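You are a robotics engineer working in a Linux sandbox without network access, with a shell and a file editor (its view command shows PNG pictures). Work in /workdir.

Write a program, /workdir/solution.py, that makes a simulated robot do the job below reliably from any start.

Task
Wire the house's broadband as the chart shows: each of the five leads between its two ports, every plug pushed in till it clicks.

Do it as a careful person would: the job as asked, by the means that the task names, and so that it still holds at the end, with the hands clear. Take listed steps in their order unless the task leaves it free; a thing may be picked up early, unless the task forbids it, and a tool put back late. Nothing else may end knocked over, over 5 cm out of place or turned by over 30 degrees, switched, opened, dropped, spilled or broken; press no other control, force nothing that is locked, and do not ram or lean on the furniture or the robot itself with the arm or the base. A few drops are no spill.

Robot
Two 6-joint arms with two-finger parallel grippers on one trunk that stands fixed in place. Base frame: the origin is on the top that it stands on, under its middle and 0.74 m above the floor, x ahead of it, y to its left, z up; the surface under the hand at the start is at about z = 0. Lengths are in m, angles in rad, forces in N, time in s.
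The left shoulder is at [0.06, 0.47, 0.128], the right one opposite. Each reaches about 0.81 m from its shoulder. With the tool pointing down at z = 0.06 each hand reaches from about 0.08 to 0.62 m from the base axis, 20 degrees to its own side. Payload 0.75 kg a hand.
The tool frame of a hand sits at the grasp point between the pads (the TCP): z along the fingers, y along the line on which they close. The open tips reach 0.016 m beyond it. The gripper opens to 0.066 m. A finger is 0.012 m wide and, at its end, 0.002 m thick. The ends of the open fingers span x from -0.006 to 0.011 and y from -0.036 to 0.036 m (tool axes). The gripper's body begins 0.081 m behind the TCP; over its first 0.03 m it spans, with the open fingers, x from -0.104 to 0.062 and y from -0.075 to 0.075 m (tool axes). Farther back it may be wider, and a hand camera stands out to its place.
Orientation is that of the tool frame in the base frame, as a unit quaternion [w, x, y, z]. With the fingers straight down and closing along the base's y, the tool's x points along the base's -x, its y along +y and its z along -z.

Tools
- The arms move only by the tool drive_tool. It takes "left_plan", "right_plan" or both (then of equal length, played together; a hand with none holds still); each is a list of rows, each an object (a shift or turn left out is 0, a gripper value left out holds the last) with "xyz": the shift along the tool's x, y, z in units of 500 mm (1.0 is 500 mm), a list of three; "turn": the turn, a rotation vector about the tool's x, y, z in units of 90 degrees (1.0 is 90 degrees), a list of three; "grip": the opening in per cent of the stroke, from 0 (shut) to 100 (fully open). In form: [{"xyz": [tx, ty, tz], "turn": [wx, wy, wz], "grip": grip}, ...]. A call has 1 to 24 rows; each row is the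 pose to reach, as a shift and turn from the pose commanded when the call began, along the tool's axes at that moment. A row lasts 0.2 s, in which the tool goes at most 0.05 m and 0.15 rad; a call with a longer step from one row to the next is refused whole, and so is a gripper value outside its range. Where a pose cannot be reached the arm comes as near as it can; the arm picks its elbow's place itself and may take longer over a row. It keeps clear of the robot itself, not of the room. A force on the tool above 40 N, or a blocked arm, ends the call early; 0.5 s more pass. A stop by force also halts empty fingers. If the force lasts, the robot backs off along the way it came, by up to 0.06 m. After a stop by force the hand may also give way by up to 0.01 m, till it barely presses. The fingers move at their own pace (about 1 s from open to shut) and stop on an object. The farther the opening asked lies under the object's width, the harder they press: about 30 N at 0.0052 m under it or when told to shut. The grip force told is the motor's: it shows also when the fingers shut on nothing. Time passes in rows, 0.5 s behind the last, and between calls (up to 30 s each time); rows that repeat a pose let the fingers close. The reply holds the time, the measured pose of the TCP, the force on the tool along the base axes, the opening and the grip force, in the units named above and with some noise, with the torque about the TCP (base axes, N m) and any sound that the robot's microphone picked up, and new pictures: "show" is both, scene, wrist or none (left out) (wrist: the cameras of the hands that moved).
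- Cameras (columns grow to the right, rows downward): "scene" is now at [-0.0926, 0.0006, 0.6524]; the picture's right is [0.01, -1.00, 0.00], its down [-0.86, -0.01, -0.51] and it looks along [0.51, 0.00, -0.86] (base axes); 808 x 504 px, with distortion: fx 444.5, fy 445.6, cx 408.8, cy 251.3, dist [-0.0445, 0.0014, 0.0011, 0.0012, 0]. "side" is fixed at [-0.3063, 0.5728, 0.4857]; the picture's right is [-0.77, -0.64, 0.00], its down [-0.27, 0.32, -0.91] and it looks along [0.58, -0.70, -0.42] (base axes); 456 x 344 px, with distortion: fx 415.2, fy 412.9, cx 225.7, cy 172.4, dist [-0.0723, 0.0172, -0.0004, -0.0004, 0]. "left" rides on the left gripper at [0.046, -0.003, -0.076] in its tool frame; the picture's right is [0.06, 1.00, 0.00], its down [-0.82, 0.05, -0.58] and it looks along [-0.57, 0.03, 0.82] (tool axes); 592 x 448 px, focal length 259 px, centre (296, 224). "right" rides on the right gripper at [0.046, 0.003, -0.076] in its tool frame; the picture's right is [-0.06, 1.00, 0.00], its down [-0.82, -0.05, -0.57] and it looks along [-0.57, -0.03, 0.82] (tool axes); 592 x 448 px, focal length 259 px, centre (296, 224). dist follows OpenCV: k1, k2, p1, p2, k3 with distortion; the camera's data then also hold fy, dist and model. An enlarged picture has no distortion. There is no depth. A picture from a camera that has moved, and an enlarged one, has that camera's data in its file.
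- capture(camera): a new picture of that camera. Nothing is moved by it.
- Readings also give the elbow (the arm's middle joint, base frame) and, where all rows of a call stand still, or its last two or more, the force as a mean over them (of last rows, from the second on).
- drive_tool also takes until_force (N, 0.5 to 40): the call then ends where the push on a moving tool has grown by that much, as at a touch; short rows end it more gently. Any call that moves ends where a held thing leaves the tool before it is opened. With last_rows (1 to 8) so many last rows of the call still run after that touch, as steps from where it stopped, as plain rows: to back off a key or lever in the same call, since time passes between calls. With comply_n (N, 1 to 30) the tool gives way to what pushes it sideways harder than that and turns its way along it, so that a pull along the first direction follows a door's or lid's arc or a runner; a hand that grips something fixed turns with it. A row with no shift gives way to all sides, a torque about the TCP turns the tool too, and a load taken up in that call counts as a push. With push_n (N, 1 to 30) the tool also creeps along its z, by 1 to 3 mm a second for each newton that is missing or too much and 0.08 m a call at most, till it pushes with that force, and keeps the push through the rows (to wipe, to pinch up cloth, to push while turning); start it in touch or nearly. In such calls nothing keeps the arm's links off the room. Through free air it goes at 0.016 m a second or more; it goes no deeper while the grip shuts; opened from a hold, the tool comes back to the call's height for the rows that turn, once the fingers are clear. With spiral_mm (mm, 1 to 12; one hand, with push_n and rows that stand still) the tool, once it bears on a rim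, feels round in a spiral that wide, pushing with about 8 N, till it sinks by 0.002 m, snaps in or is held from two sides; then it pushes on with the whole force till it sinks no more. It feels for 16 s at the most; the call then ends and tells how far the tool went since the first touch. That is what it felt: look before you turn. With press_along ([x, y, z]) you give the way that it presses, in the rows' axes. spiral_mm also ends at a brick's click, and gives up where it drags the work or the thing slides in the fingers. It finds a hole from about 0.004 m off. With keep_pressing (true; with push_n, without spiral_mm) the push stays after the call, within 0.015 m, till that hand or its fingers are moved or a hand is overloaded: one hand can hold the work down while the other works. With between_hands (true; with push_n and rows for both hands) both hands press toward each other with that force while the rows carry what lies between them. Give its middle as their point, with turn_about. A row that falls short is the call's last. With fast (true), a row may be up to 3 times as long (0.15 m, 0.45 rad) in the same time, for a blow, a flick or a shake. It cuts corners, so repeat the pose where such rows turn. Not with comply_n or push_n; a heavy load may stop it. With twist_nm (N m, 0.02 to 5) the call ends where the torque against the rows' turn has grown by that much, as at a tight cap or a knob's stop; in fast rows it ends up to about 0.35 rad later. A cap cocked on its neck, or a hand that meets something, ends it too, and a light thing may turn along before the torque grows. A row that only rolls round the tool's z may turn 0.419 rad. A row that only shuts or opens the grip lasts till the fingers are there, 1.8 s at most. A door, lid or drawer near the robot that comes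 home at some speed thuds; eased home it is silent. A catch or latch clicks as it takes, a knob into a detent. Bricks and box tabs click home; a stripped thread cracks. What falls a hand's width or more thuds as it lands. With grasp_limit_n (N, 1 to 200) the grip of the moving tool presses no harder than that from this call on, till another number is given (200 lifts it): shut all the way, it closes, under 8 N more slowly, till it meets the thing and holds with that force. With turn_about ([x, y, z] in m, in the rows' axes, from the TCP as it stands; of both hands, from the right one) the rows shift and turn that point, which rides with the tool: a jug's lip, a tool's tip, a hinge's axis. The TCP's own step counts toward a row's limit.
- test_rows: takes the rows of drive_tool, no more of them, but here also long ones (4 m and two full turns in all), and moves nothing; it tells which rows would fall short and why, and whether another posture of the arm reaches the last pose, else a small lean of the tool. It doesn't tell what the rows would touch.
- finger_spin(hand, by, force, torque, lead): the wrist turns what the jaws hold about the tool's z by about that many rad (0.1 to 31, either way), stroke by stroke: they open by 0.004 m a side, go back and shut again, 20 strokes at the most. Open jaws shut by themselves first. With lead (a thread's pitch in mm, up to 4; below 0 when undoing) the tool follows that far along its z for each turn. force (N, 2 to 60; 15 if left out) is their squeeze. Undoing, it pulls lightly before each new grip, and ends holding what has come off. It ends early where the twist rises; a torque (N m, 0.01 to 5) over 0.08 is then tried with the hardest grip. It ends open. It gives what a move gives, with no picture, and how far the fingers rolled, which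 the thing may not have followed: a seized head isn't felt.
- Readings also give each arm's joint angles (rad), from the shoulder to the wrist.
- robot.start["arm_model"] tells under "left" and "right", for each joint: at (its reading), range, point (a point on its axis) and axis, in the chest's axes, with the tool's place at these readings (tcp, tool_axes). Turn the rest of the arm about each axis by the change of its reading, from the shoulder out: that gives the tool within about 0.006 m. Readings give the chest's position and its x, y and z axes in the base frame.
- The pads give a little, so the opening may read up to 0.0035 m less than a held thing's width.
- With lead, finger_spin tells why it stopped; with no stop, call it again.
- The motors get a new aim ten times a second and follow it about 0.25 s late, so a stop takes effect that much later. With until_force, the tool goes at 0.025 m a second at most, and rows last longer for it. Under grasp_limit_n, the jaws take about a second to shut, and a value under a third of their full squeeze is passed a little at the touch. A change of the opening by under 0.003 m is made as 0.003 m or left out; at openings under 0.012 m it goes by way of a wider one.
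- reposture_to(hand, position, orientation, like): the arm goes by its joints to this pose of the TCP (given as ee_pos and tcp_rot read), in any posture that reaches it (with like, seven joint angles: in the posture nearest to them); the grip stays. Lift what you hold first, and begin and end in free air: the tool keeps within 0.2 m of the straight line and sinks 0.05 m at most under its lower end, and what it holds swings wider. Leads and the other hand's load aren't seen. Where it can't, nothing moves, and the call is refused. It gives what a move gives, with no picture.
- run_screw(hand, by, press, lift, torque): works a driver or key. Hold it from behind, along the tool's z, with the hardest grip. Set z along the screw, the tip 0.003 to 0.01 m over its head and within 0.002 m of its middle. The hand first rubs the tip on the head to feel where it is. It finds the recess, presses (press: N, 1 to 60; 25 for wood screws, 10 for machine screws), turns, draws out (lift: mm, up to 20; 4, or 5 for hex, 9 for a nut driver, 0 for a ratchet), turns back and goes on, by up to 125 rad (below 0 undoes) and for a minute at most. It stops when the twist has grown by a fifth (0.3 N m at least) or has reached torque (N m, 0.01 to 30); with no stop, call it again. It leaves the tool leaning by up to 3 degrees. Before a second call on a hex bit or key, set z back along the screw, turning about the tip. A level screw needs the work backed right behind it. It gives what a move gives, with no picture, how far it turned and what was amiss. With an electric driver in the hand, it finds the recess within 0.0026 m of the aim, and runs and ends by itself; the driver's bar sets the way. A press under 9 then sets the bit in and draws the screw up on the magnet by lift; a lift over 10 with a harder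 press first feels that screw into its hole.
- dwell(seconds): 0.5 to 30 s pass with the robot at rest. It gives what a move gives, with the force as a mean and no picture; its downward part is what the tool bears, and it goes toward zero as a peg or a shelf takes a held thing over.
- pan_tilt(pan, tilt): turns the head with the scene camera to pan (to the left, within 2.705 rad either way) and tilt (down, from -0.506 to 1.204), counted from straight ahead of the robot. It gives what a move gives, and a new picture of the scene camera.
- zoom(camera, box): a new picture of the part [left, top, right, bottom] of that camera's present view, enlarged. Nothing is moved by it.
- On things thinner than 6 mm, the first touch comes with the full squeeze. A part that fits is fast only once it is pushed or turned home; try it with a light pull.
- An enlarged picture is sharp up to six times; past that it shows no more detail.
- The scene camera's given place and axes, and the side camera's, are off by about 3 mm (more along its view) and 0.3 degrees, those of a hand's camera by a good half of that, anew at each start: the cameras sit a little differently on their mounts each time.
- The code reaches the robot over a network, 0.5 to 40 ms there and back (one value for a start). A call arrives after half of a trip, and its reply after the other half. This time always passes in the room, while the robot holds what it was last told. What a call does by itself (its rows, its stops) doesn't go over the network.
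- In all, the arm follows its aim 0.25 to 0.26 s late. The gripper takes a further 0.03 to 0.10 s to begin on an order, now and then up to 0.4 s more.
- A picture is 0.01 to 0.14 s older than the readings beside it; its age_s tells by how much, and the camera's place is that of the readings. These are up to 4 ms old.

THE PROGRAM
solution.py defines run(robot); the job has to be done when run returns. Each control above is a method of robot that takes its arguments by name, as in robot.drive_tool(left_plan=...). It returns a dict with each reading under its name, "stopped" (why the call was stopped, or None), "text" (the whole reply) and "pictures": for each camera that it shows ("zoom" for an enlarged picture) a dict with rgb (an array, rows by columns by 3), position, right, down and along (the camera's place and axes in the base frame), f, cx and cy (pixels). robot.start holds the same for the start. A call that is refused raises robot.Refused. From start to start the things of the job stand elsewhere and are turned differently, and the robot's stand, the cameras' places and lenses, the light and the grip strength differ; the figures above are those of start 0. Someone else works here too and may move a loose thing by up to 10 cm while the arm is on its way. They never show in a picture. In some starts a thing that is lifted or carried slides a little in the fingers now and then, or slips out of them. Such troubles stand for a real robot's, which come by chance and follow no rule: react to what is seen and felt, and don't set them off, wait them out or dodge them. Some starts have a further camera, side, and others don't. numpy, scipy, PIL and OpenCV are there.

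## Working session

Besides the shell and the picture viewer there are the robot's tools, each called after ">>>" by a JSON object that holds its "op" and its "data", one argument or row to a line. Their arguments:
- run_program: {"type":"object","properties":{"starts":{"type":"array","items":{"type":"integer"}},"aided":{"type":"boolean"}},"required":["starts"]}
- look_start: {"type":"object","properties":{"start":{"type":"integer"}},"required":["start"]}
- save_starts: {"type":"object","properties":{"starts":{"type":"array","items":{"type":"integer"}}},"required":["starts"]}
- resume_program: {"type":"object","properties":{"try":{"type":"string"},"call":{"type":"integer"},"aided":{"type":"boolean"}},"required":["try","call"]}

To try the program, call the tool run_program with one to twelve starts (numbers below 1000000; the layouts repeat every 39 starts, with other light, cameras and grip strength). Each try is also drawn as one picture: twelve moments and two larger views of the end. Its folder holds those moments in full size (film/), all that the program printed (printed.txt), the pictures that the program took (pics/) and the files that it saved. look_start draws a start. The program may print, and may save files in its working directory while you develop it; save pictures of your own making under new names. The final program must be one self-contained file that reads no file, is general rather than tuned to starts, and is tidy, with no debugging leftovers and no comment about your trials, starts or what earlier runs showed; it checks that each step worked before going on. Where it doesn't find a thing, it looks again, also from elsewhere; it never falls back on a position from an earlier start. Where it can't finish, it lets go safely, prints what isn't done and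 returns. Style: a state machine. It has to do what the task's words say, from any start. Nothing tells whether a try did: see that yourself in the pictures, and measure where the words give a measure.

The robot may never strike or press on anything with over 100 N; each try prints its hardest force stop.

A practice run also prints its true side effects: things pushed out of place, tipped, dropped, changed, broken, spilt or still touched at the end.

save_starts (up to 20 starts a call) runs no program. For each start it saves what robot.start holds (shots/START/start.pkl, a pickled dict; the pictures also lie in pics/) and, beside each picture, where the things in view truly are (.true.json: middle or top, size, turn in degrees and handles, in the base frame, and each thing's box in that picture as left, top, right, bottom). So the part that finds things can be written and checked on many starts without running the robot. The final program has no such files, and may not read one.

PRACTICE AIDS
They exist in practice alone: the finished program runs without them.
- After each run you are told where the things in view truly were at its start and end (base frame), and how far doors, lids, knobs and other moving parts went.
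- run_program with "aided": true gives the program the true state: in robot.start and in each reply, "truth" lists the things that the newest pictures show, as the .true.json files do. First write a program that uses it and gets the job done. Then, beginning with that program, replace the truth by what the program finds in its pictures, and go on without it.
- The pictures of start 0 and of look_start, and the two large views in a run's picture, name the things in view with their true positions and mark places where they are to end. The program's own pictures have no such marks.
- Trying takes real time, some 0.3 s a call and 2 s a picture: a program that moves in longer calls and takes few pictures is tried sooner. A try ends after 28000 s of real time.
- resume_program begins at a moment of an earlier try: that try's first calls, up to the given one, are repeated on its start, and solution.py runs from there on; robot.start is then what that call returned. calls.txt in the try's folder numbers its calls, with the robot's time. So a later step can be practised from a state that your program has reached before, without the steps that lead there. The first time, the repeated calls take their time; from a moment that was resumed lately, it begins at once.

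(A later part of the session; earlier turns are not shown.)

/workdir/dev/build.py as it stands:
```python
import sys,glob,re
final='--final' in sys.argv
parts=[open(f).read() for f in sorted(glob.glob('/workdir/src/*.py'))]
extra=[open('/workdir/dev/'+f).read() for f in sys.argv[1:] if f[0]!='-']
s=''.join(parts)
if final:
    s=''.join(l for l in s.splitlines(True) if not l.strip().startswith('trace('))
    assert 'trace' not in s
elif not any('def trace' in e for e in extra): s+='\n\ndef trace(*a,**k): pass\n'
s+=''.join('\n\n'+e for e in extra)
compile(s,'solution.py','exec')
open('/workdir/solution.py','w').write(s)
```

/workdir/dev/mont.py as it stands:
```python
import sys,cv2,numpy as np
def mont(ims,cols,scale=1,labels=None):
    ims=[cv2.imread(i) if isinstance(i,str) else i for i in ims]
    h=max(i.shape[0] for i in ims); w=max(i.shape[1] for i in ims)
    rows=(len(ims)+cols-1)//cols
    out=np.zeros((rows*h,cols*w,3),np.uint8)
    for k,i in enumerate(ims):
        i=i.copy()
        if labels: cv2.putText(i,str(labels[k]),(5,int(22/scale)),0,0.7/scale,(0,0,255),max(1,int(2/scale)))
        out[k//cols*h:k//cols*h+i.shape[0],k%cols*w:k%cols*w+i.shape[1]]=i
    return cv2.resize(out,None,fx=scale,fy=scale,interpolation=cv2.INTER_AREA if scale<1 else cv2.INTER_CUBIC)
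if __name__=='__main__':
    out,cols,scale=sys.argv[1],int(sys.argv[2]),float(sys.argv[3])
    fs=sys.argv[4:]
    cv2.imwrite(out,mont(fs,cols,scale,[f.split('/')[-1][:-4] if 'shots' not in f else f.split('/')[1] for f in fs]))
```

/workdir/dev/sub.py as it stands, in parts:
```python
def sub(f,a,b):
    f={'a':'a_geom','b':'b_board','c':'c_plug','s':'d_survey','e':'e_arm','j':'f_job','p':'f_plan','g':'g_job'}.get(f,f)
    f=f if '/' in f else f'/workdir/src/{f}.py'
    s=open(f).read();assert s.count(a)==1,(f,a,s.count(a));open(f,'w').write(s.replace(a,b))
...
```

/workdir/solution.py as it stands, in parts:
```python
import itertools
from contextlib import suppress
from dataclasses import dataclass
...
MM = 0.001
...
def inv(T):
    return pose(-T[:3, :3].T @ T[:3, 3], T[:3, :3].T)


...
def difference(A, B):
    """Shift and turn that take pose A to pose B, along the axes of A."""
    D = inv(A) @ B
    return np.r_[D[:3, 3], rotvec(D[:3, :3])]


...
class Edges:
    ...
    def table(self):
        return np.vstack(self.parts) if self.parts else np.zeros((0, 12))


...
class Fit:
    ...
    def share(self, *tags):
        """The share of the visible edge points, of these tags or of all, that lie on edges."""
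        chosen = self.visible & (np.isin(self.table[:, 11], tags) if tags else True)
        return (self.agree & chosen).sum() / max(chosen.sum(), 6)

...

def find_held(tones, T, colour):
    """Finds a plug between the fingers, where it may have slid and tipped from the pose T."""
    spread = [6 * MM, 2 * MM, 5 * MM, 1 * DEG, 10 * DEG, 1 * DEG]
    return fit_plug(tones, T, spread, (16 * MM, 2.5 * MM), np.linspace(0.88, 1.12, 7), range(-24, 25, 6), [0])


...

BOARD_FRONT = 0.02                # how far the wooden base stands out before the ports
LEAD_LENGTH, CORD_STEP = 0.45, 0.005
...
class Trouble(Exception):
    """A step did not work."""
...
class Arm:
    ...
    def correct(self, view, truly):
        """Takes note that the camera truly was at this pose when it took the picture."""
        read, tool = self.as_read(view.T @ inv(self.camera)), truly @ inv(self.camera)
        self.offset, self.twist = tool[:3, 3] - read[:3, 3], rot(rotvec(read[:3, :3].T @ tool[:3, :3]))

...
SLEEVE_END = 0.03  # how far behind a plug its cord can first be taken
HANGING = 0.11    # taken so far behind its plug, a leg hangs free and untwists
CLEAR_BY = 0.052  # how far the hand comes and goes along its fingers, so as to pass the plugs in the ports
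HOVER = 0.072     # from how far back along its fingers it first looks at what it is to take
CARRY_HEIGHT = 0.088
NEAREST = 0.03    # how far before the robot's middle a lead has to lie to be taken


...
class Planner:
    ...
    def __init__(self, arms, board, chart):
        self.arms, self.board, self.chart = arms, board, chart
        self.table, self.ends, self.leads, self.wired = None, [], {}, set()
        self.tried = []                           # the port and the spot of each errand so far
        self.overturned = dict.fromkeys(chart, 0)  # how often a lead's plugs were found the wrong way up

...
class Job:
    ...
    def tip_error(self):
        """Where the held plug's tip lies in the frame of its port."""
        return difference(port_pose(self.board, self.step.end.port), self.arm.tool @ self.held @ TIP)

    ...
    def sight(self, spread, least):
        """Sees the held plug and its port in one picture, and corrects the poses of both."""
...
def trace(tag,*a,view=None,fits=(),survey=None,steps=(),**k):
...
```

```bash
cd /workdir && cat src/g_job.py
```

```text
# -------------------------------------------------------------------- the job

HEAD_POSES = [(0, 1.05), (0.3, 1.05), (-0.3, 1.05), (0, 0.85), (0, 1.2)]
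ENTERED = 4.5 * MM
WIGGLE = 0.12 * MM  # for each newton of push
MOST_ROUNDS = 40


def righted(T, share):
    """A plug's pose without its roll and with this share of its pitch, turned about the place where it is grasped."""
    pitch = -np.arcsin(T[2, 0])
    return flat_pose(*move(T, GRASPED), yaw_of(T)) @ pose(turn=(0, share * pitch * (abs(pitch) > 6 * DEG), 0)) @ pose(-GRASPED)


class Job:
    """The state machine. Each state does its part, checks it and gives the next state."""

    def __init__(self, robot):
        self.robot, self.head = robot, Head(robot)
        self.arms = [Arm(robot, "left"), Arm(robot, "right")]
        self.board = self.plan = self.step = self.arm = self.upright = self.held = self.beyond = None
        self.rounds = self.attempts = self.troubles = 0

    def run(self):
        state = self.clear_view
        while state:
            trace("state", state.__name__)
            try:
                state = state()
            except (Trouble, self.robot.Refused) as trouble:
                print(f"{state.__name__}: {trouble}")
                trace("trouble", state.__name__, str(trouble).split(";")[0])
                state = self.after_trouble(state)
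        if self.plan is None:
            print("Not done: no lead is wired.")
            return
        for colour, ports in self.plan.chart.items():
            for port in set(ports) - self.plan.wired:
                print(f"Not done: the {colour} lead is not in {port}.")

    def after_trouble(self, state):
        """The state that follows one that failed."""
        self.troubles += 1
        if self.step is None or self.troubles > 7:
            return None
        return {self.recover: self.let_go, self.lay_down: self.put_back, self.put_back: self.let_go,
                self.let_go: self.withdraw, self.withdraw: self.withdraw}.get(state, self.recover)

    # Getting to know the place

    def clear_view(self):
        for arm in self.arms:
            arm.park()
        return self.find_board

    def find_board(self):
        for pan, tilt in HEAD_POSES:
            self.head.turn(pan, tilt)
            self.board = find_board(self.head.zoom(grid([0.33, 0.53], [-0.42, 0.38], [PORT_HEIGHT])))
            if self.board is not None:
                trace("board", self.board[:3, 3], yaw_of(self.board))
                return self.read_chart
        raise Trouble("the ports were not found")

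    def read_chart(self):
        corners = move(self.board, grid([CHART_BEHIND], [-0.36, 0.24], [-0.03, 0.32]))
        for pan, tilt in HEAD_POSES:
            self.head.turn(pan, tilt - 0.15)
            chart = read_chart(self.head.zoom(corners), self.board)
            if chart:
                self.plan = Planner(self.arms, self.board, chart)
                return self.calibrate
        raise Trouble("the chart could not be read")

    def calibrate(self):
        """Each hand looks at its fingers and at the ports, to learn how it lies beside its readings."""
        for arm in self.arms:
            middle = PORTS["LAN 2"] + 0.01 if arm.sign > 0 else (PORTS["ROOM 2"] + PORTS["ROOM 3"]) / 2
            fingers = arm.find_fingers()
            for back, aside in ((0.12, 0), (0.15, 0.02), (0.10, 0.01)):
                place = self.board @ pose((-back, middle + arm.sign * aside, 0.045), tool_turn(25 * DEG))
                arm.go(place)
                fingers = fingers or arm.find_fingers()
                view, hidden = arm.look(move(self.board, [0, middle, 0]), 1.8)
                fit = sight_ports(view, hidden, arm.camera, self.board, PORTS, np.r_[[8 * MM] * 3, 2 * DEG, 2 * DEG, 3 * DEG])
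                if fingers and fit.share() > 0.8 and fit.agree.sum() > 200:
                    break
            else:
                arm.park()
                raise Trouble(f"the {arm.side} hand did not see the ports")
            arm.correct(view, self.board @ inv(fit.T))
            trace("calibrated", arm.side, np.r_[arm.offset, rotvec(arm.twist)], view=view, fits=[fit])
            arm.park()
        return self.survey

    def survey(self):
        """Looks at the table and the ports, and chooses the next errand."""
        plan, self.step = self.plan, None
        self.rounds, self.troubles = self.rounds + 1, 0
        for pan, tilt in HEAD_POSES:
            self.head.turn(pan, tilt)
            table = Survey([self.head.zoom(grid(self.board[0, 3] - [0.42, 0], ys, [0, PORT_HEIGHT]))
                            for ys in ([-0.52, 0.03], [-0.03, 0.52])], self.board)
            for colour, ports in plan.chart.items():
                for port in plan.wired & set(ports):
                    if table.shows_plug(colour, port_pose(self.board, port)) < 0.1:
                        print(f"survey: the {colour} plug has come out of {port}")
                        plan.wired.remove(port)
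            if len(plan.wired) == len(PORTS):
                trace("survey", survey=table)
                return None
            if self.rounds > MOST_ROUNDS:
                raise Trouble("too many tries")
            self.step = plan.next_step(table)
            if self.step:
                self.arm = self.step.arm
                trace("step", self.step.end.colour, self.step.end.port, self.arm.side, self.step.errand + "hook" * bool(self.step.end.hook) + "flip" * bool(self.step.slant), self.step.behind)
                return self.hover
        raise Trouble("no loose end of a lead was found within reach")

    # Taking a lead

    def see_spot(self, reach, heights):
        """Looks for what the step takes, within reach of where it is expected, and corrects its pose. It may lie higher
        by these heights, along the line on which the head camera saw it. Tells whether a plug's contacts face the hand."""
        arm, step, colour = self.arm, self.step, self.step.end.colour
        seen_ahead = step.behind * (step.behind <= SLEEVE_END)
        expected = ahead(step.spot, seen_ahead)
        view, hidden = arm.look(move(expected, GRASPED), 3.2)
        arm.white = np.median(view.rgb[hidden < 0.5], 0)
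        tones = Tones(view, arm.white, (inv(view.T) @ expected)[2, 3], hidden)
        ray, found = (self.head.view.T - expected)[:3, 3], []
        for height in heights:
            T = inv(view.T) @ pose(ray * height / ray[2]) @ expected
            if step.behind > SLEEVE_END:
                (score, T), contacts = find_cord(tones, T, colour, reach), True
                trace("cord", score, difference(expected, view.T @ T), view=view)
            else:
                score, fit, contacts = find_lying(tones, T, colour, reach)
                trace("plug", score, contacts, fit.share(), difference(expected, view.T @ fit.T), view=view, fits=[fit])
                score, T = ((score + fit.share()) / 2 + 0.2 * contacts) * (fit.share() > 0.5), fit.T
            found.append((score, contacts, view.T @ T))
            if contacts and score > (0.72 if step.behind > SLEEVE_END else 0.95):
                break
        score, contacts, spot = max(found, key=lambda entry: entry[0])
        if score < (0.45 if step.behind > SLEEVE_END else 0.6):
            raise Trouble(f"the {colour} lead is not where it was seen")
        if spot[2, 3] < -3 * MM:
            ray = (view.T - spot)[:3, 3]
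            spot = pose(ray * (CORD_RADIUS - spot[2, 3]) / ray[2]) @ spot
        spots = [righted(ahead(spot, -seen_ahead), share) for share in (1, 0.6, 0.3, 0)]
        fit_for_hand = [T for T in spots if self.plan.hand_is_clear(T @ step.grasp)
                        and arm.ease(T @ step.grasp, behind_tool(T @ step.grasp, HOVER)) > 0.1]
        if not fit_for_hand and norm((spots[-1] - step.spot)[:3, 3]) > 0.012:
            raise Trouble(f"the hand cannot get at the {colour} lead")
        step.spot = (fit_for_hand + spots[-1:])[0]
        return contacts

    def hover(self):
        """Looks at the lead from above. A plug whose contacts are not on top is laid anew, for its cord to turn it back."""
        step = self.step
        far = behind_tool(step.spot @ step.grasp, HOVER)
        self.arm.go(above(far, 0.04), far, opening=0.044)
        self.upright = self.see_spot(0.02, [0, 0.015, 0.03, 0.045])
        if not self.upright and step.errand == "wire":
            step.errand = "lay"
            self.plan.overturned[step.end.colour] += 1
            trace("overturned")
        return self.descend

    def descend(self):
        """The fingers go down shut, so that no cord above gets between them, and open just over what they take."""
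        arm, step = self.arm, self.step
        arm.go(behind_tool(step.spot @ step.grasp, HOVER), opening=0.002)
        arm.settle(behind_tool(step.spot @ step.grasp, 0.021), 4 * MM, pace=0.012)
        arm.grip(0.026)
        self.see_spot(0.008, [0])
        deeper = max(3 * MM - step.spot[2, 3], -5 * MM) if step.behind else 0
        for distance, tolerance in np.array([(15, 1.6), (4, 5), (0, 9)] if step.behind else [(15, 1.6), (0, 2.2)]) * MM:
            target = behind_tool(above(step.spot, deeper) @ step.grasp, distance)
            error = arm.settle(target, tolerance, pace=0.004, opening=0.015 if step.behind else 0.021) @ step.spot[:3, :3]
            trace("down", np.r_[error, 0, 0, 0], arm.force)
            if (np.abs(error) > (9 * MM if step.behind else [4 * MM, 3 * MM, 4.5 * MM + distance / 3])).any():
                raise Trouble("the fingers did not get down beside the lead")
            if step.behind and distance < 0.01 and arm.force[2] > FIRM_TOUCH:
                arm.go(arm.tool)
                break
        return self.grasp

    def grasp(self):
        arm, step = self.arm, self.step
        arm.grip(0)
        trace("width", arm.width)
        least, most = ((0.0015, 0.007 if step.behind == SLEEVE_END else 0.0042) if step.behind else
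                       (0.009, 0.0145 if self.upright else 0.018))
        if not least < arm.width < most:
            raise Trouble("the fingers did not close on the lead alone")
        if step.behind and arm.colour_held(step.end.colour) != step.end.colour:
            raise Trouble("the fingers have closed on another lead")
        error = difference(step.spot, arm.tool @ inv(step.grasp))
        self.held = inv(step.grasp) @ pose((-error[0], 0, -error[2]))
        return self.draw_out if step.errand == "draw" else self.lift

    def draw_out(self):
        """Draws the cord along the table, so that its plug slips out from under the other leads."""
        there = self.plan.draw_for(self.step, self.held)[1]
        self.arm.go(above(self.arm.tool, 0.008), above(there, 0.01), pace=0.01)
        return self.let_go

    def see_held(self, view):
        """Finds anew how the plug sits in the fingers."""
        arm = self.arm
        if arm.width < 0.009:
            raise Trouble("the plug has slipped out of the fingers")
        T = inv(arm.camera) @ self.held
        fit, contacts = find_held(Tones(view, arm.white, T[2, 3]), T, self.step.end.colour)
        trace("held", contacts, fit.share(), difference(inv(self.step.grasp), arm.camera @ fit.T), view=view, fits=[fit])
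        if not contacts or fit.share() < 0.7:
            raise Trouble("the plug does not show in the fingers as it should")
        self.held = arm.camera @ fit.T
        ends = move(inv(self.held), FINGER_TIP)[:, 0]
        lean = np.arcsin(self.held[2, 0])
        if ends.max() > -MM or ends.min() < -0.026 or not 12 * DEG < lean < 54 * DEG:
            raise Trouble("the plug has slid too far in the fingers")

    def lift(self):
        arm, step = self.arm, self.step
        drawn = pose(-0.03 * (step.behind > SLEEVE_END) * step.spot[:3, 0]) @ behind_tool(arm.tool, 0.016)
        clear = behind_tool(drawn, CLEAR_BY - 0.016)
        arm.go(drawn, clear, above(clear, max(CARRY_HEIGHT - (clear @ self.held)[2, 3], 0)), pace=0.015)
        if step.errand == "lay":
            return self.lay_down
        self.see_held(arm.look(move(arm.tool @ self.held, CONTACTS), 3.5)[0])
        return self.carry

    def lower_to(self, tool):
        """Lays the held lead on the table. A plug that hangs from its cord is drawn backward as it comes down."""
        arm, step = self.arm, self.step
        if arm.width < 0.0012:
            raise Trouble("the lead has slipped out of the fingers")
        here = above(arm.tool, tool[2, 3] - arm.tool[2, 3])
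        there = pose(0.6 * step.behind * rot((0, 0, -step.slant)) @ (tool @ self.held)[:3, 0]) @ tool
        there = there if arm.ease(above(there, CARRY_HEIGHT)) else tool
        height = self.plan.carry_height(step, here, there) - LYING_HEIGHT
        trace("lay", tool[:3, 3], height)
        touching = above(tool, -move(tool, FINGER_TIP)[:, 2].min())
        turn = yaw_of(there @ self.held) - yaw_of(here @ self.held)  # the wrist turns by way of straight ahead
        halfway = pose((here + there)[:3, 3] / 2, rot((0, 0, turn / 2)) @ here[:3, :3])
        arm.go(*(above(T, height) for T in (here, halfway, there)), above(touching, 0.014), pace=0.018)
        for gap in (0.01, 0.007) if step.behind else (0.008, 0.004):
            if arm.force[2] < FIRM_TOUCH / 2:
                arm.go(above(touching, gap), pace=0.004)
        return self.let_go

    def lay_down(self):
        return self.lower_to(self.plan.place_for(self.step, self.held)[1])

    def put_back(self):
        return self.lower_to(self.step.spot @ inv(self.held))

    # Plugging it in

    def tip_error(self):
        """Where the held plug's tip lies in the frame of its port."""
        return difference(port_pose(self.board, self.step.end.port), self.arm.tool @ self.held @ TIP)

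    def carry(self):
        arm, port = self.arm, port_pose(self.board, self.step.end.port)
        tip = inv(self.held @ TIP)
        via = above(ahead(port, -0.035), CARRY_HEIGHT - PORT_HEIGHT)
        clear = min(-0.035 - move(inv(port), (arm.tool @ self.held @ TIP)[:3, 3])[0], 0)
        arm.go(pose(port[:3, 0] * clear) @ arm.tool, via @ tip, ahead(port, -0.026) @ tip, pace=0.022)
        self.attempts = 0
        self.sight(4 * MM, 24)
        return self.line_up

    def sight(self, spread, least):
        """Sees the held plug and its port in one picture, and corrects the poses of both."""
        arm, port = self.arm, self.step.end.port
        view, hidden = arm.look(move(arm.tool @ self.held, CONTACTS + [0, 0, 0.004]), 3.5)
        self.see_held(view)
        hidden = np.maximum(hidden, plug_mask(view, inv(arm.camera) @ self.held))
        fit = sight_ports(view, hidden, arm.camera, self.board, [port], np.r_[[spread] * 3, [spread / 0.25] * 3])
        before = arm.tool
        if fit.agree.sum() >= least and fit.share() > 0.6:
            arm.correct(view, self.board @ inv(fit.T))
        trace("sight", fit.agree.sum(), fit.share(), difference(before, arm.tool), self.tip_error(), view=view, fits=[fit])
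        if least > 20 and (fit.agree.sum() < least or fit.share() <= 0.6):
            raise Trouble(f"{port} is not in sight")

    def line_up(self):
        """Brings the tip up to the port. What it is off by at each halt is allowed for at the next."""
        arm, port = self.arm, port_pose(self.board, self.step.end.port)
        self.attempts += 1
        self.beyond = np.zeros(6)
        for gap in (0.009, 0.003):
            arm.go(stepped(ahead(port, -gap), self.beyond) @ inv(self.held @ TIP), pace=gap / 3 + MM)
            error = self.tip_error() * [0, 1, 1, 1, 1, 1]
            trace("at" if gap > 0.005 else "try", self.tip_error())
            self.beyond -= 0.6 * error.clip(-1.5 * MM, 1.5 * MM)
            if gap > 0.005:
                self.sight(1.2 * MM, 16)
        return self.enter if np.abs(error[:3]).max() < 2 * MM and np.abs(error[3:]).max() < 2 * DEG else self.back_off

    def press(self, advance, force, wiggle=0.0):
        """Aims the tip this much deeper into the port and presses; a wiggle frees it from the port's walls."""
        port, tip = port_pose(self.board, self.step.end.port), self.held @ TIP
        middle = stepped(ahead(port, max(self.tip_error()[0] + advance, 1.5 * MM)), self.beyond)
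        around = [middle @ pose((0, -self.arm.sign * wiggle * np.sin(angle), 0.6 * wiggle * np.cos(angle)))
                  for angle in np.arange(0, 360, 45) * DEG if wiggle]
        self.arm.press([T @ inv(tip) for T in around + [middle]], tip[:3, 3], force * port[:3, 0])

    def enter(self):
        """Slides the tip into the port, with a light push once it is there."""
        self.arm.clicked = False
        for force, wiggle in ((0, 0), (2, 0), (4.5, 0), (7, 0), (6, 1.5 * MM), (8, 2.5 * MM)):
            self.press(2.5 * MM, force, wiggle)
            trace("in", force, self.tip_error(), self.arm.force)
            if self.tip_error()[0] > ENTERED:
                return self.push_home
        return self.back_off

    def push_home(self):
        """Pushes harder and harder till the plug clicks."""
        arm = self.arm
        self.press(3 * MM, 8)
        for advance, force in itertools.product((MM, 2.5 * MM), (12, 15, 18, 21, 24, 27)):
            if arm.clicked or self.tip_error()[0] < ENTERED or arm.width < 0.009:
                break
            with suppress(Stopped):
                self.press(advance, force, force * WIGGLE)
            trace("push", force, self.tip_error(), arm.force, arm.aim_lost, arm.clicked)
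        arm.relax()
        trace("relaxed", self.tip_error(), arm.force, arm.clicked)
        return self.seated if arm.clicked else self.back_off

    def back_off(self):
        """Draws the plug out for another try. One that bears the pull has latched after all."""
        arm, inward = self.arm, self.board[:3, 0]
        for force in (1, 2, 3, 4, 5, 7, 9):
            if self.tip_error()[0] > ENTERED:
                self.press(-2 * MM, -force, 1.5 * MM)
                trace("pull", force, self.tip_error(), arm.force)
        if self.tip_error()[0] > ENTERED:
            arm.relax()
            print(f"back_off: the plug is fast in {self.step.end.port}, but no click was heard")
            return self.seated
        arm.go(pose(inward * (-0.022 - self.tip_error()[0])) @ arm.tool, pace=0.004)
        trace("back", self.tip_error())
        if self.attempts == 4:
            raise Trouble(f"the plug did not go into {self.step.end.port}")
        self.sight(1.5 * MM, 16)
        return self.line_up

    def seated(self):
        self.plan.wired.add(self.step.end.port)
        self.plan.overturned[self.step.end.colour] = 0
        return self.let_go

    # Getting clear

    def let_go(self):
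        self.arm.grip(0.021)
        self.held = None
        return self.withdraw

    def withdraw(self):
        """The hand rises toward the board, so that a cord which has caught on a finger goes slack and drops off."""
        arm = self.arm
        outward = (arm.tool[:3, 3] - arm.chain.points[1]) * [1, 1, 0]
        up = pose(unit(outward) * max(0.23 - norm(outward), 0)) @ above(arm.tool, max(0.09 - arm.tool[2, 3], 0))
        room = max(-0.06 - move(inv(self.board), up[:3, 3])[0], 0)
        tops = [above(pose(part * room * self.board[:3, 0]) @ up, max(height - up[2, 3], 0))
                for height in (0.19, 0.14) for part in (0.6, 0.3, 0)]
        arm.go(up, next((top for top in tops if arm.ease(top)), up), pace=0.015)
        arm.park()
        return self.survey

    def recover(self):
        """After a step that failed: empty fingers go back the way they came; a held lead is to be laid down."""
        arm = self.arm
        arm.relax()
        if self.held is None or arm.width < 0.0012:
            arm.grip(0.021)
            arm.go(behind_tool(arm.tool, np.clip(0.07 - arm.tool[2, 3], 0, CLEAR_BY)), pace=0.01)
            return self.let_go
        back = min(-0.06 - move(inv(self.board), (arm.tool @ self.held)[:3, 3])[0], 0)
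        arm.go(pose(self.board[:3, 0] * back) @ arm.tool, pace=0.01)
        return self.lay_down


def run(robot):
    Job(robot).run()
```

```bash
cd /workdir && cp -r src dev/src_old8 && cat dev/sub.py && cat dev/sum.py && python3 -m pyflakes --version; python3 -m pycodestyle --version; python3 -m flake8 --version; ls runs | tail -30
```

```text
def sub(f,a,b):
    f={'a':'a_geom','b':'b_board','c':'c_plug','s':'d_survey','e':'e_arm','j':'f_job','p':'f_plan','g':'g_job'}.get(f,f)
    f=f if '/' in f else f'/workdir/src/{f}.py'
    s=open(f).read();assert s.count(a)==1,(f,a,s.count(a));open(f,'w').write(s.replace(a,b))
def rep(f,start,end,new):
    f={'a':'a_geom','b':'b_board','c':'c_plug','s':'d_survey','e':'e_arm','p':'f_plan','g':'g_job'}.get(f,f);f=f'/workdir/src/{f}.py'
    s=open(f).read();assert s.count(start)==1,(start,s.count(start));a=s.index(start);b=s.index(end,a+len(start)) if end else len(s);open(f,'w').write(s[:a]+new+s[b:])
import sys,glob,re,os,collections
for run in sorted(glob.glob(f'/workdir/runs/{sys.argv[1]}_*'),key=lambda r:int(r.split('start')[-1])):
    L=open(run+'/log.txt').read().split('\n');out=[];cur=None
    for l in L:
        m=re.match(r'([\d.]+) step (\w+) (.*) (left|right) (\w+) ?(\S*)',l)
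        if m: cur=[f"{float(m[1]):.0f}:{m[2][:3]}>{m[3].replace(' ','').replace('ROOM','R').replace('LAN','L')}{m[4][0]}"+('*%s%d'%(m[5],1000*float(m[6] or 0)) if m[5] not in('False','wire') else '')];out.append(cur)
        elif cur is None:
            if 'trouble' in l: out.append([l])
        elif 'overturned' in l: cur.append('OVER')
        elif ' try [' in l: cur.append('t')
        elif re.search(r' in [\d.]+ \[',l): cur.append('i')
        elif ' push ' in l: cur.append('p')
        elif ' relaxed ' in l and 'True' in l: cur.append('P')
        elif 'trouble' in l: cur.append('!'+l.split()[2]+':'+l.split()[-1])
        elif 'stopped stopped' in l and 'sank' not in l: cur.append('S')
    n=sum('P' in c for c in out)
    print(run.split('_')[-1],n,'of',len(out),'|',' '.join(c[0]+'='+''.join(c[1:]) for c in out if len(sys.argv)>2 or not re.fullmatch('ti+p*P',''.join(c[1:]))))
058_start61
059_start61
060_start61
061_start61
062_start61
063_start61
064_start100
064_start139
064_start22
064_start41
064_start43
064_start44
064_start45
064_start48
064_start49
064_start50
064_start51
064_start79
065_start39
065_start52
065_start53
065_start54
065_start55
065_start56
065_start58
065_start59
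065_start60
065_start62
065_start64
065_start65
python3.13: No module named pyflakes
python3.13: No module named pycodestyle
python3.13: No module named flake8
```

```bash
cd /workdir && for r in runs/064_* runs/065_*; do echo "== $r: $(grep -c ' step ' $r/log.txt) steps"; grep -v '^ *$' $r/printed.txt | cut -c1-140 | head -12; done 2>/dev/null | head -120
```

```text
== runs/064_start100: 12 steps
== runs/064_start139: 14 steps
== runs/064_start22: 20 steps
descend: the fingers did not get down beside the lead
grasp: the fingers did not close on the lead alone
descend: the fingers did not get down beside the lead
grasp: the fingers did not close on the lead alone
== runs/064_start41: 11 steps
back_off: the plug did not go into ROOM 1
== runs/064_start43: 11 steps
== runs/064_start44: 11 steps
== runs/064_start45: 11 steps
== runs/064_start48: 16 steps
descend: the fingers did not get down beside the lead
== runs/064_start49: 12 steps
== runs/064_start50: 17 steps
descend: the fingers did not get down beside the lead
== runs/064_start51: 11 steps
== runs/064_start79: 14 steps
lift: the plug does not show in the fingers as it should
descend: the fingers did not get down beside the lead
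== runs/065_start39: 16 steps
hover: the red lead is not where it was seen
hover: the red lead is not where it was seen
hover: the red lead is not where it was seen
descend: the red lead is not where it was seen
== runs/065_start52: 14 steps
hover: the hand cannot get at the red lead
== runs/065_start53: 15 steps
== runs/065_start54: 12 steps
draw_out: the right arm stopped in row 5 (right hand): the held thing left the tool; the commanded pose is now the measured one
== runs/065_start55: 11 steps
== runs/065_start56: 13 steps
== runs/065_start58: 11 steps
== runs/065_start59: 12 steps
== runs/065_start60: 15 steps
== runs/065_start62: 11 steps
== runs/065_start64: 11 steps
== runs/065_start65: 15 steps
grasp: the fingers did not close on the lead alone
```

```bash
cd /workdir && grep -nE 'step |trouble|cord|survey ' runs/065_start39/log.txt | cut -c1-170 | head -80; ls runs/065_start39 | head -100 | tr '\n' ' '; cat dev/sv2.py
```

```text
17:27.9 state survey 
18:   27.9 survey blue>LAN 3 wire0 22.8 | blue>LAN 3 lay30 24.1 | blue>LAN 3 lay0 24.3 | blue>LAN 3 lay45 24.3 | blue>LAN 3 lay55 24.5 | blue>LAN 3 lay65 25.0 | blue>ROOM
19:27.9 step blue LAN 3 right wire 0 
67:79.1 state survey 
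68:   79.1 survey blue>ROOM 1 wire0 0.0 | blue>ROOM 1 lay0 1.5 | blue>ROOM 1 lay30 1.7 | blue>ROOM 1 lay45 1.9 | blue>ROOM 1 lay55 2.1 | blue>ROOM 1 lay65 2.4 | blue>ROOM
69:79.1 step blue ROOM 1 right wire 0 
115:124.6 state survey 
116:   124.6 survey red>ROOM 4 wire0 22.0 | yell>LAN 4 wire0 23.5 | red>ROOM 4 lay0 23.5 | red>ROOM 4 lay30 23.7 | red>ROOM 4 lay45 23.9 | red>ROOM 4 lay55 24.1 | red>ROO
117:124.6 step red ROOM 4 right wire 0 
167:178.4 state survey 
168:   178.4 survey red>LAN 2 draw45 13.8 | red>LAN 2 draw185 14.2 | red>LAN 2 draw175 14.2 | red>LAN 2 draw55 14.4 | red>LAN 2 draw105 14.8 | red>LAN 2 draw195 15.0 | re
169:178.4 step red LAN 2 right draw 0.045 
172:   186.8 cord 0.353 [53.6 -0.2 -53.0 0.0 0.0 5.0] s030
173:   186.8 cord 0.189 [-29.4 -1.4 34.2 -0.0 0.0 -5.0] s031
174:   186.8 cord 0.258 [4.8 -2.4 10.6 -0.0 0.0 -5.0] s032
175:   186.8 cord 0.393 [15.8 -1.8 11.8 0.0 -0.0 0.0] s033
176:186.8 trouble hover the red lead is not where it was seen 
183:197.2 state survey 
184:   197.2 survey red>LAN 2 draw185 14.6 | red>LAN 2 draw175 14.6 | red>LAN 2 draw105 15.3 | red>LAN 2 draw195 15.5 | red>LAN 2 draw75 15.5 | red>LAN 2 draw95 15.5 | re
185:197.2 step red LAN 2 right draw 0.065 
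188:   206.2 cord 0.303 [54.1 -0.2 -53.3 0.0 0.0 5.0] s035
189:   206.2 cord 0.193 [42.8 -0.2 -31.7 -0.0 -0.0 0.0] s036
190:   206.2 cord 0.114 [-14.2 -2.6 28.6 -0.0 -0.0 -10.0] s037
191:   206.2 cord 0.252 [8.4 -4.4 20.5 -0.0 -0.0 0.0] s038
192:206.2 trouble hover the red lead is not where it was seen 
199:216.7 state survey 
200:   216.7 survey red>LAN 2 draw185 15.1 | red>LAN 2 draw175 15.2 | red>LAN 2 draw105 15.8 | red>LAN 2 draw195 15.9 | red>LAN 2 draw95 16.0 | red>LAN 2 draw165 16.0 | r
201:216.7 step red LAN 2 right draw 0.165 
204:   224.8 cord 0.0768 [43.5 -7.4 -61.2 -0.0 0.0 -5.0] s040
205:   224.8 cord 0.34 [18.9 -9.2 -7.3 -0.0 -0.0 -15.0] s041
206:   224.8 cord 0.0268 [35.6 -2.9 -6.0 0.0 0.0 15.0] s042
207:   224.8 cord 0 [3.6 24.5 45.0 0.0 -0.0 -0.0] s043
208:224.8 trouble hover the red lead is not where it was seen 
215:235.0 state survey 
216:   235.0 survey red>LAN 2 draw185 15.6 | red>LAN 2 draw195 16.2 | red>LAN 2 draw105 16.2 | red>LAN 2 draw95 16.7 | red>LAN 2 draw85 16.7 | red>LAN 2 draw115 16.7 | re
217:235.0 step red LAN 2 right draw 0.085 
220:   243.7 cord 0.829 [-5.3 -0.9 5.2 0.0 0.0 0.0] s045
224:   247.8 cord 0 [0.0 -0.0 -0.0 0.0 0.0 0.0] s046
225:247.8 trouble descend the red lead is not where it was seen 
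232:258.4 state survey 
233:   258.4 survey red>LAN 2 lay30 3.7 | red>LAN 2 lay45 3.9 | red>LAN 2 lay55 4.1 | red>LAN 2 lay65 4.4 | red>LAN 2 lay75 4.6 | red>LAN 2 lay85 5.0 | red>LAN 2 wire0 5.
234:258.4 step red LAN 2 right lay 0.03 
262:296.1 state survey 
263:   296.1 survey red>LAN 2 wire0 2.5 | red>LAN 2 lay0 4.0 | red>LAN 2 lay30 4.2 | red>LAN 2 lay45 5.1 | red>LAN 2 lay105 7.3 | red>LAN 2 lay95 8.3 | red>LAN 2 lay155 8
264:296.1 step red LAN 2 right wire 0 
313:347.1 state survey 
314:   347.1 survey yell>LAN 4 wire0 22.0 | gree>ROOM 2 wire0 23.5 | yell>LAN 4 lay0 23.5 | yell>LAN 4 lay30 23.7 | yell>LAN 4 lay45 23.9 | yell>LAN 4 lay55 24.1 | yell>L
315:347.1 step yellow LAN 4 right wire 0 
363:396.2 state survey 
364:   396.2 survey yell>ROOM 3 wire0 0.0 | yell>ROOM 3 lay0 1.5 | yell>ROOM 3 lay30 1.7 | yell>ROOM 3 lay45 1.9 | yell>ROOM 3 lay55 2.1 | yell>ROOM 3 lay65 2.4 | yell>RO
365:396.2 step yellow ROOM 3 right wire 0 
416:452.1 state survey 
417:   452.1 survey gree>ROOM 2 wire0 22.0 | gree>ROOM 2 lay0 23.5 | gree>ROOM 2 lay30 23.7 | gree>ROOM 2 lay45 23.9 | gree>ROOM 2 lay55 24.1 | gree>ROOM 2 lay65 24.4 | g
418:452.1 step green ROOM 2 left lay 0 
443:488.2 state survey 
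444:   488.2 survey gree>ROOM 2 wire0 22.5 | gree>ROOM 2 lay0 24.0 | gree>ROOM 2 lay30 24.2 | gree>ROOM 2 lay45 24.4 | gree>ROOM 2 lay55 24.6 | gree>ROOM 2 lay65 24.9 | g
445:488.2 step green ROOM 2 right wire 0 
495:544.0 state survey 
496:   544.0 survey gree>LAN 1 wire0 0.0 | gree>LAN 1 lay0 1.5 | gree>LAN 1 lay30 1.7 | gree>LAN 1 lay45 1.9 | gree>LAN 1 lay55 2.1 | gree>LAN 1 lay65 2.4 | gree>LAN 1 la
497:544.0 step green LAN 1 left wire 0 
547:599.1 state survey 
548:   599.1 survey grey>WAN wire0 22.0 | grey>WAN lay0 23.5 | grey>WAN lay30 23.7 | grey>WAN lay45 23.9 | grey>WAN lay55 24.1 | grey>WAN lay65 24.4 | grey>WAN lay75 24.6
549:599.1 step grey WAN left wire 0 
603:657.7 state survey 
604:   657.7 survey grey>LINE wire0 0.0 | grey>LINE lay0 1.5 | grey>LINE lay30 1.7 | grey>LINE lay45 1.9 | grey>LINE lay55 2.1 | grey>LINE lay65 2.4 | grey>LINE lay75 2.6
605:657.7 step grey LINE left wire 0 
653:705.5 state survey 
654:   705.5 survey  s110
calls.txt film film.png log.txt pics printed.txt s001_fingers.jpg s002_calibrated.jpg s003_fingers.jpg s004_calibrated.jpg s005.pkl s005_survey.jpg s006.pkl s006_plug.jpg s007.pkl s007_plug.jpg s008.pkl s008_held.jpg s009.pkl s009_held.jpg s010_sight.jpg s011.pkl s011_held.jpg s012_sight.jpg s013.pkl s013_survey.jpg s014.pkl s014_plug.jpg s015.pkl s015_plug.jpg s016.pkl s016_held.jpg s017.pkl s017_held.jpg s018_sight.jpg s019.pkl s019_held.jpg s020_sight.jpg s021.pkl s021_survey.jpg s022.pkl s022_plug.jpg s023.pkl s023_plug.jpg s024.pkl s024_held.jpg s025.pkl s025_held.jpg s026_sight.jpg s027.pkl s027_held.jpg s028_sight.jpg s029.pkl s029_survey.jpg s030.pkl s030_cord.jpg s031.pkl s031_cord.jpg s032.pkl s032_cord.jpg s033.pkl s033_cord.jpg s034.pkl s034_survey.jpg s035.pkl s035_cord.jpg s036.pkl s036_cord.jpg s037.pkl s037_cord.jpg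 s038.pkl s038_cord.jpg s039.pkl s039_survey.jpg s040.pkl s040_cord.jpg s041.pkl s041_cord.jpg s042.pkl s042_cord.jpg s043.pkl s043_cord.jpg s044.pkl s044_survey.jpg s045.pkl s045_cord.jpg s046.pkl s046_cord.jpg s047.pkl s047_survey.jpg s048.pkl s048_plug.jpg s049.pkl s049_plug.jpg s050_pinch.jpg s051.pkl s051_survey.jpg s052.pkl s052_plug.jpg s053.pkl import sys,cv2,re
sys.path.insert(0,'/workdir/dev')
from mont import mont
ims=[];labs=[]
for arg in sys.argv[2:]:
    st,sel=arg.split(':');run=f'{sys.argv[1]}_start{st}';L=open(f'/workdir/runs/{run}/log.txt').read().split('\n');S=[]
    for i,l in enumerate(L):
        if re.match(r'\s+[\d.]+ survey',l):
            n=l.split()[-1];m=re.match(r'[\d.]+ step (\w+) (.*) (left|right) (\w+) ?(\S*)',L[i+1])
            S.append((f'/workdir/runs/{run}/{n}_survey.jpg',f"{st}:{len(S)} {float(l.split()[0]):.0f}s "+(f"{m[1]}>{m[2]} {m[3][0]} {m[4]} {m[5]}" if m else '')))
    for k in eval('['+sel+']'):
        if -len(S)<=k<len(S): ims.append(cv2.imread(S[k][0])[20:,110:-40]);labs.append(S[k][1])
cols=2 if len(ims)<=4 else 3
cv2.imwrite('/workdir/dev/v/m.png',mont(ims,cols,min(.8,1560/cols/ims[0].shape[1]),labs))
```

```bash
cd /workdir/dev && python3 -c "
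import cv2,sys
from mont import mont
r='/workdir/runs/065_start39/'
n=['s029_survey','s030_cord','s035_cord','s040_cord','s045_cord','s046_cord']
ims=[cv2.resize(cv2.imread(r+k+'.jpg'),(700,520)) for k in n]
cv2.imwrite('v/m.png',mont(ims,3,0.75,n))"
```

```text
(no output)
```

View /workdir/dev/v/m.png

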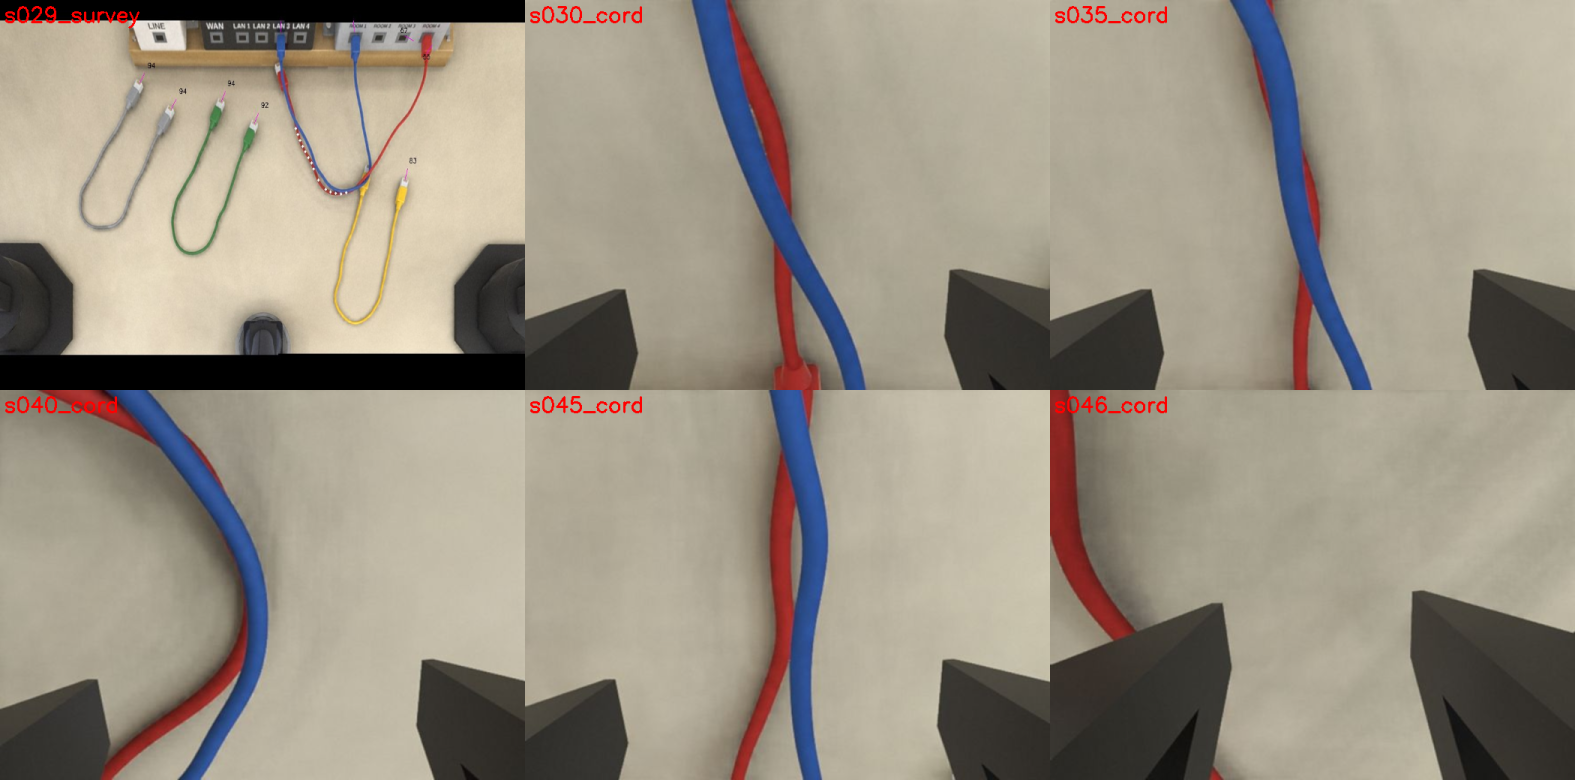

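```bash
cd /workdir/dev && python3 - <<'EOF'
from sub import *
sub('a','import itertools\n','''"""Wires the broadband board: each of the five leads between the two ports that the chart gives it.

The head camera finds the ports, reads the chart and, before each errand, surveys the table. The Planner
chooses an errand: to wire a plug, or first to lay it clear or draw it out from under other leads. The Job,
a state machine, carries it out. A hand's camera guides the fingers onto the plug and the plug's tip into
its port, and the push grows till the click is heard.
"""

import itertools
''')
sub('c','def find_held(tones, T, colour):','def find_held(tones, T):')
sub('g','T[2, 3]), T, self.step.end.colour)','T[2, 3]), T)')
sub('g','''HEAD_POSES = [(0, 1.05), (0.3, 1.05), (-0.3, 1.05), (0, 0.85), (0, 1.2)]
ENTERED = 4.5 * MM
WIGGLE = 0.12 * MM  # for each newton of push
MOST_ROUNDS = 40
''','''HEAD_POSES = [(0, 1.05), (0.3, 1.05), (-0.3, 1.05), (0, 0.85), (0, 1.2)]  # pan and tilt, tried in this order
ENTERED = 4.5 * MM  # a tip that has got so deep is past the port's rim
WIGGLE = 0.12 * MM  # for each newton of push
MOST_ROUNDS = 60
''')
sub('p','''        self.tried = []                           # the port''','''        self.tried = []                            # the port''')
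sub('p','''HANGING = 0.11    # taken so far behind its plug, a leg hangs free and untwists
CLEAR_BY = 0.052  # how far the hand comes and goes along its fingers, so as to pass the plugs in the ports
HOVER = 0.072     # from how far back along its fingers it first looks at what it is to take
CARRY_HEIGHT = 0.088
NEAREST = 0.03    # how far before the robot's middle a lead has to lie to be taken
''','''HANGING = 0.11     # taken so far behind its plug, a leg hangs free and untwists
CLEAR_BY = 0.052   # how far the hand comes and goes along its fingers, so as to pass the plugs in the ports
HOVER = 0.072      # from how far back along its fingers it first looks at what it is to take
NEAREST = 0.03     # how far before the robot's middle a lead has to lie to be taken
CARRY_HEIGHT = 0.088
''')
sub('s','BOARD_FRONT = 0.02                # how far','BOARD_FRONT = 0.02  # how far')
sub('g','''        before = arm.tool
        if fit.agree.sum() >= least and fit.share() > 0.6:
            arm.correct(view, self.board @ inv(fit.T))
        trace("sight", fit.agree.sum(), fit.share(), difference(before, arm.tool), self.tip_error(), view=view, fits=[fit])
        if least > 20 and (fit.agree.sum() < least or fit.share() <= 0.6):
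            raise Trouble(f"{port} is not in sight")
''','''        if fit.agree.sum() >= (24 if needed else 16) and fit.share() > 0.6:
            arm.correct(view, self.board @ inv(fit.T))
        elif needed:
            raise Trouble(f"{port} is not in sight")
        trace("sight", fit.agree.sum(), fit.share(), self.tip_error(), view=view, fits=[fit])
''')
sub('g','''    def sight(self, spread, least):
        """Sees the held plug and its port in one picture, and corrects the poses of both."""''','''    def sight(self, spread, needed=False):
        """Sees the held plug and its port in one picture, and corrects the poses of both.
        Unless a new sight of the port is needed, the last one holds where the plug hides it."""''')
sub('g','self.sight(4 * MM, 24)','self.sight(4 * MM, needed=True)')
sub('g','self.sight(1.2 * MM, 16)','self.sight(1.2 * MM)')
sub('g','self.sight(1.5 * MM, 16)','self.sight(1.5 * MM)')
EOF
cd /workdir && python3 dev/build.py --final && wc solution.py && python3 - <<'EOF'
import ast,re,collections
s=open('/workdir/solution.py').read();t=ast.parse(s)
loads=collections.Counter()
for n in ast.walk(t):
    if isinstance(n,ast.Name) and isinstance(n.ctx,ast.Load): loads[n.id]+=1
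    if isinstance(n,ast.Attribute) and isinstance(n.ctx,ast.Load): loads[n.attr]+=1
for n in ast.walk(t):
    if isinstance(n,(ast.FunctionDef,ast.ClassDef)) and not loads[n.name] and not n.name.startswith('__'): print('unused def',n.name)
    if isinstance(n,ast.Attribute) and isinstance(n.ctx,ast.Store) and not loads[n.attr]: print('unused attr',n.attr)
    if isinstance(n,(ast.Import,ast.ImportFrom)):
        for a in n.names:
            if not loads[a.asname or a.name]: print('unused import',a.name)
for n in t.body:
    if isinstance(n,ast.Assign):
        for m in ast.walk(n):
            if isinstance(m,ast.Name) and isinstance(m.ctx,ast.Store) and not loads[m.id]: print('unused global',m.id)
for f in ast.walk(t):
    if isinstance(f,ast.FunctionDef):
        L={m.id for m in ast.walk(f) if isinstance(m,ast.Name) and isinstance(m.ctx,ast.Load)}
        S={m.id for m in ast.walk(f) if isinstance(m,ast.Name) and isinstance(m.ctx,ast.Store)}|{a.arg for a in f.args.args}
        u=S-L-{'_'}
        if u: print('unused in',f.name,u)
print('long lines',[(i+1,len(l)) for i,l in enumerate(s.split('\n')) if len(l)>130])
print(sum(len(l)>120 for l in s.split('\n')))
EOF
grep -nE '#|"""' solution.py | grep -iE 'start|trial|tried|run|earlier|found that|debug'
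```

```text
 1718 11634 90130 solution.py
unused in covered {'self'}
long lines [(1136, 132), (1149, 141), (1178, 132), (1204, 135), (1292, 138), (1303, 136)]
37
491:    """Finds a cord that runs along the x of the pose T, within reach to the side; its width tells its distance.
778:    """The poses after start on the straight way to end, at most pace apart."""
1027:    """Where a lead's end runs over a leg of another lead and then under it, like a link of a chain."""
1031:    pivot: np.ndarray  # where it runs under
1065:        self.tried = []                            # the port and the spot of each errand so far
1348:HEAD_POSES = [(0, 1.05), (0.3, 1.05), (-0.3, 1.05), (0, 0.85), (0, 1.2)]  # pan and tilt, tried in this order
```

```bash
cd /workdir && for f in src/*.py; do awk -v f=$f 'length($0)>120 && $1 !~ /^trace\(/ {print f":"NR": "$0}' $f; done
```

```text
src/c_plug.py:31:     like = ((part - (0.5 if colour == "yellow" else 0.25)) / 0.3).clip(0, 1) * (2 - off / (0.05 + 0.13 * size)).clip(0, 1)
src/c_plug.py:154:         fit = fit_edges(view, start, lambda P: plug_edges(P, True), prior, np.array([1.2, 0.8, 0.6, 0.4, 0.3]) * MM, tones.hidden)
src/c_plug.py:171:         score, P = best_pose(tones, [T @ pose(turn=(0, 0, yaw)) @ tipped for yaw in np.arange(-15, 16, 5) * DEG], shifts, colour)
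src/d_survey.py:89:             near = near[thick[(i + near[:, 0]).clip(0, len(self.xs) - 1), (j + near[:, 1]).clip(0, len(self.ys) - 1)] > 0.45]
src/d_survey.py:141:         return self.at(self.maps[colour], eye + (self.places - eye) * ((eye[2] - LYING_HEIGHT) / (eye[2] - height))[..., None])
src/e_arm.py:98:         elbow, wrist, hand = (np.cross(axes, place - points)[:, 2] for place in (points[2], points[4], move(tool, HAND_MIDDLE)))
src/e_arm.py:104:         """From 0 to 1: how far a pose lies from a stretched arm, a straight wrist, the joints' ends and the robot's body."""
src/e_arm.py:195:             aims += [self.chain.forward(q + self.chain.lead(q, way, push))[0] for q, way in zip(postures, [0.8 * ways[0], *ways])]
src/e_arm.py:200:         """Goes to a pose; where something light holds the tool off it, aims a little beyond. Gives what it is still off by."""
src/e_arm.py:219:                                               orientation=np.roll(Rotation.from_matrix(aim[:3, :3]).as_quat(), 1).tolist()))
src/e_arm.py:228:         rest, loaded = (self.chain.forward(self.q + self.chain.lead(self.q, 0, push))[0] for push in (None, (point, force)))
src/e_arm.py:256:         tones, _ = Tones(view, self.white, 0.1).at(inv(self.camera), grid(range(0, 11), [-0.7, 0, 0.7], range(6, 16)) * MM)
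src/e_arm.py:257:         shares = {colour: likeness(tones, colour).mean() * (colour != "grey") + 0.2 * (colour == expected) for colour in HUES}
src/f_plan.py:54:     slant: float = 0  # for turning a lead over: the way in which its legs lie from the spot; they are laid the other way
src/f_plan.py:70:         self.leads = {colour: table.hanging(colour) if self.begun(colour) else table.maps[colour] for colour in self.chart}
src/f_plan.py:129:                 bend = np.diff(np.unwrap(heading(np.diff(course, axis=0).T))).sum()  # over half a turn where the legs cross
src/f_plan.py:137:                 yield End(colour, port, plug, course, cost + 4 * (not self.handy(self.takers(ports[int(outward > 0)]), [farthest])))
src/f_plan.py:150:             straight = all(norm(course[k] - course[0]) > 0.8 * k * CORD_STEP for course, k in ((end.course, under), (other.course, crossed)))
src/f_plan.py:153:                 end.hook = Hook(other.colour, leg, -np.sign((end.course[0] - other.course[0]) @ leg[:2, 1]), end.course[under])
src/f_plan.py:172:                 cost += np.exp(-(norm(loop - (x, y)).min() / 0.035) ** 2) + 0.3 * (x > np.interp(y, loop[:, 1], loop[:, 0]))
src/f_plan.py:179:         totals = {order: sum(pairs[pair] for pair in itertools.combinations(order, 2)) for order in itertools.permutations(waiting)}
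src/f_plan.py:200:         dragged = min((min(points) for colour, points in end.under.items() if points and not self.begun(colour)), default=np.inf)
src/f_plan.py:204:             beyond = covered * CORD_STEP - step.behind  # a cord that lies across just behind the fingers would be lifted too
src/f_plan.py:205:             step.cost += cost + (step.errand != "draw") * (8 * weights * (beyond >= 0) * (2 - beyond / 0.04).clip(0, 1)).max(initial=0)
src/f_plan.py:207:             step.cost += sum(0.5 + 4 * (norm(at - step.spot[:2, 3]) < 12 * MM) for name, at in self.tried if name == end.port)
src/f_plan.py:226:         """Whether the hand keeps off the table, the board, its boxes and the plugs in them, on its way down to this pose."""
src/f_plan.py:246:                             *(behind_tool(rest @ grasp, HOVER + 0.01) for rest in rests)) > 0.35 for arm, grasp in takers)
src/f_plan.py:291:             cost = abs(last * CORD_STEP + 0.05 - drawn) / 0.04 + abs(turn) + 2 * self.crossings(others, step.spot, there)
src/f_plan.py:293:             if drawn > 0.02 and cost < best[0] and self.slack(step, there[:3, 3]) > 0.05 and step.arm.ease(tool, above(tool, 0.09)) > 0.2:
src/f_plan.py:304:                 yield abs(norm(at[:2] - pivot) - norm(step.end.course[0] - pivot)) / 0.03 + 5 * self.crowding(others, place, 8), [place]
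src/f_plan.py:324:             cost = 5 * self.crowding(others, ahead(place, 0.005), 12) + norm(now - (x, y)) / 0.2 + abs(y - PORTS[end.port]) / 0.4
src/f_plan.py:325:             cost += 0.4 * self.crossings(others, step.spot, taken) + 0.8 * self.crossings(others, place, ahead(taken, -0.08))
src/g_job.py:14:     return flat_pose(*move(T, GRASPED), yaw_of(T)) @ pose(turn=(0, share * pitch * (abs(pitch) > 6 * DEG), 0)) @ pose(-GRASPED)
src/g_job.py:87:                 fit = sight_ports(view, hidden, arm.camera, self.board, PORTS, np.r_[[8 * MM] * 3, 2 * DEG, 2 * DEG, 3 * DEG])
src/g_job.py:127:         by these heights, along the line on which the head camera saw it. Tells whether a plug's contacts face the hand."""
src/g_job.py:162:         """Looks at the lead from above. A plug whose contacts are not on top is laid anew, for its cord to turn it back."""
src/g_job.py:183:             error = arm.settle(target, tolerance, pace=0.004, opening=0.015 if step.behind else 0.021) @ step.spot[:3, :3]
```

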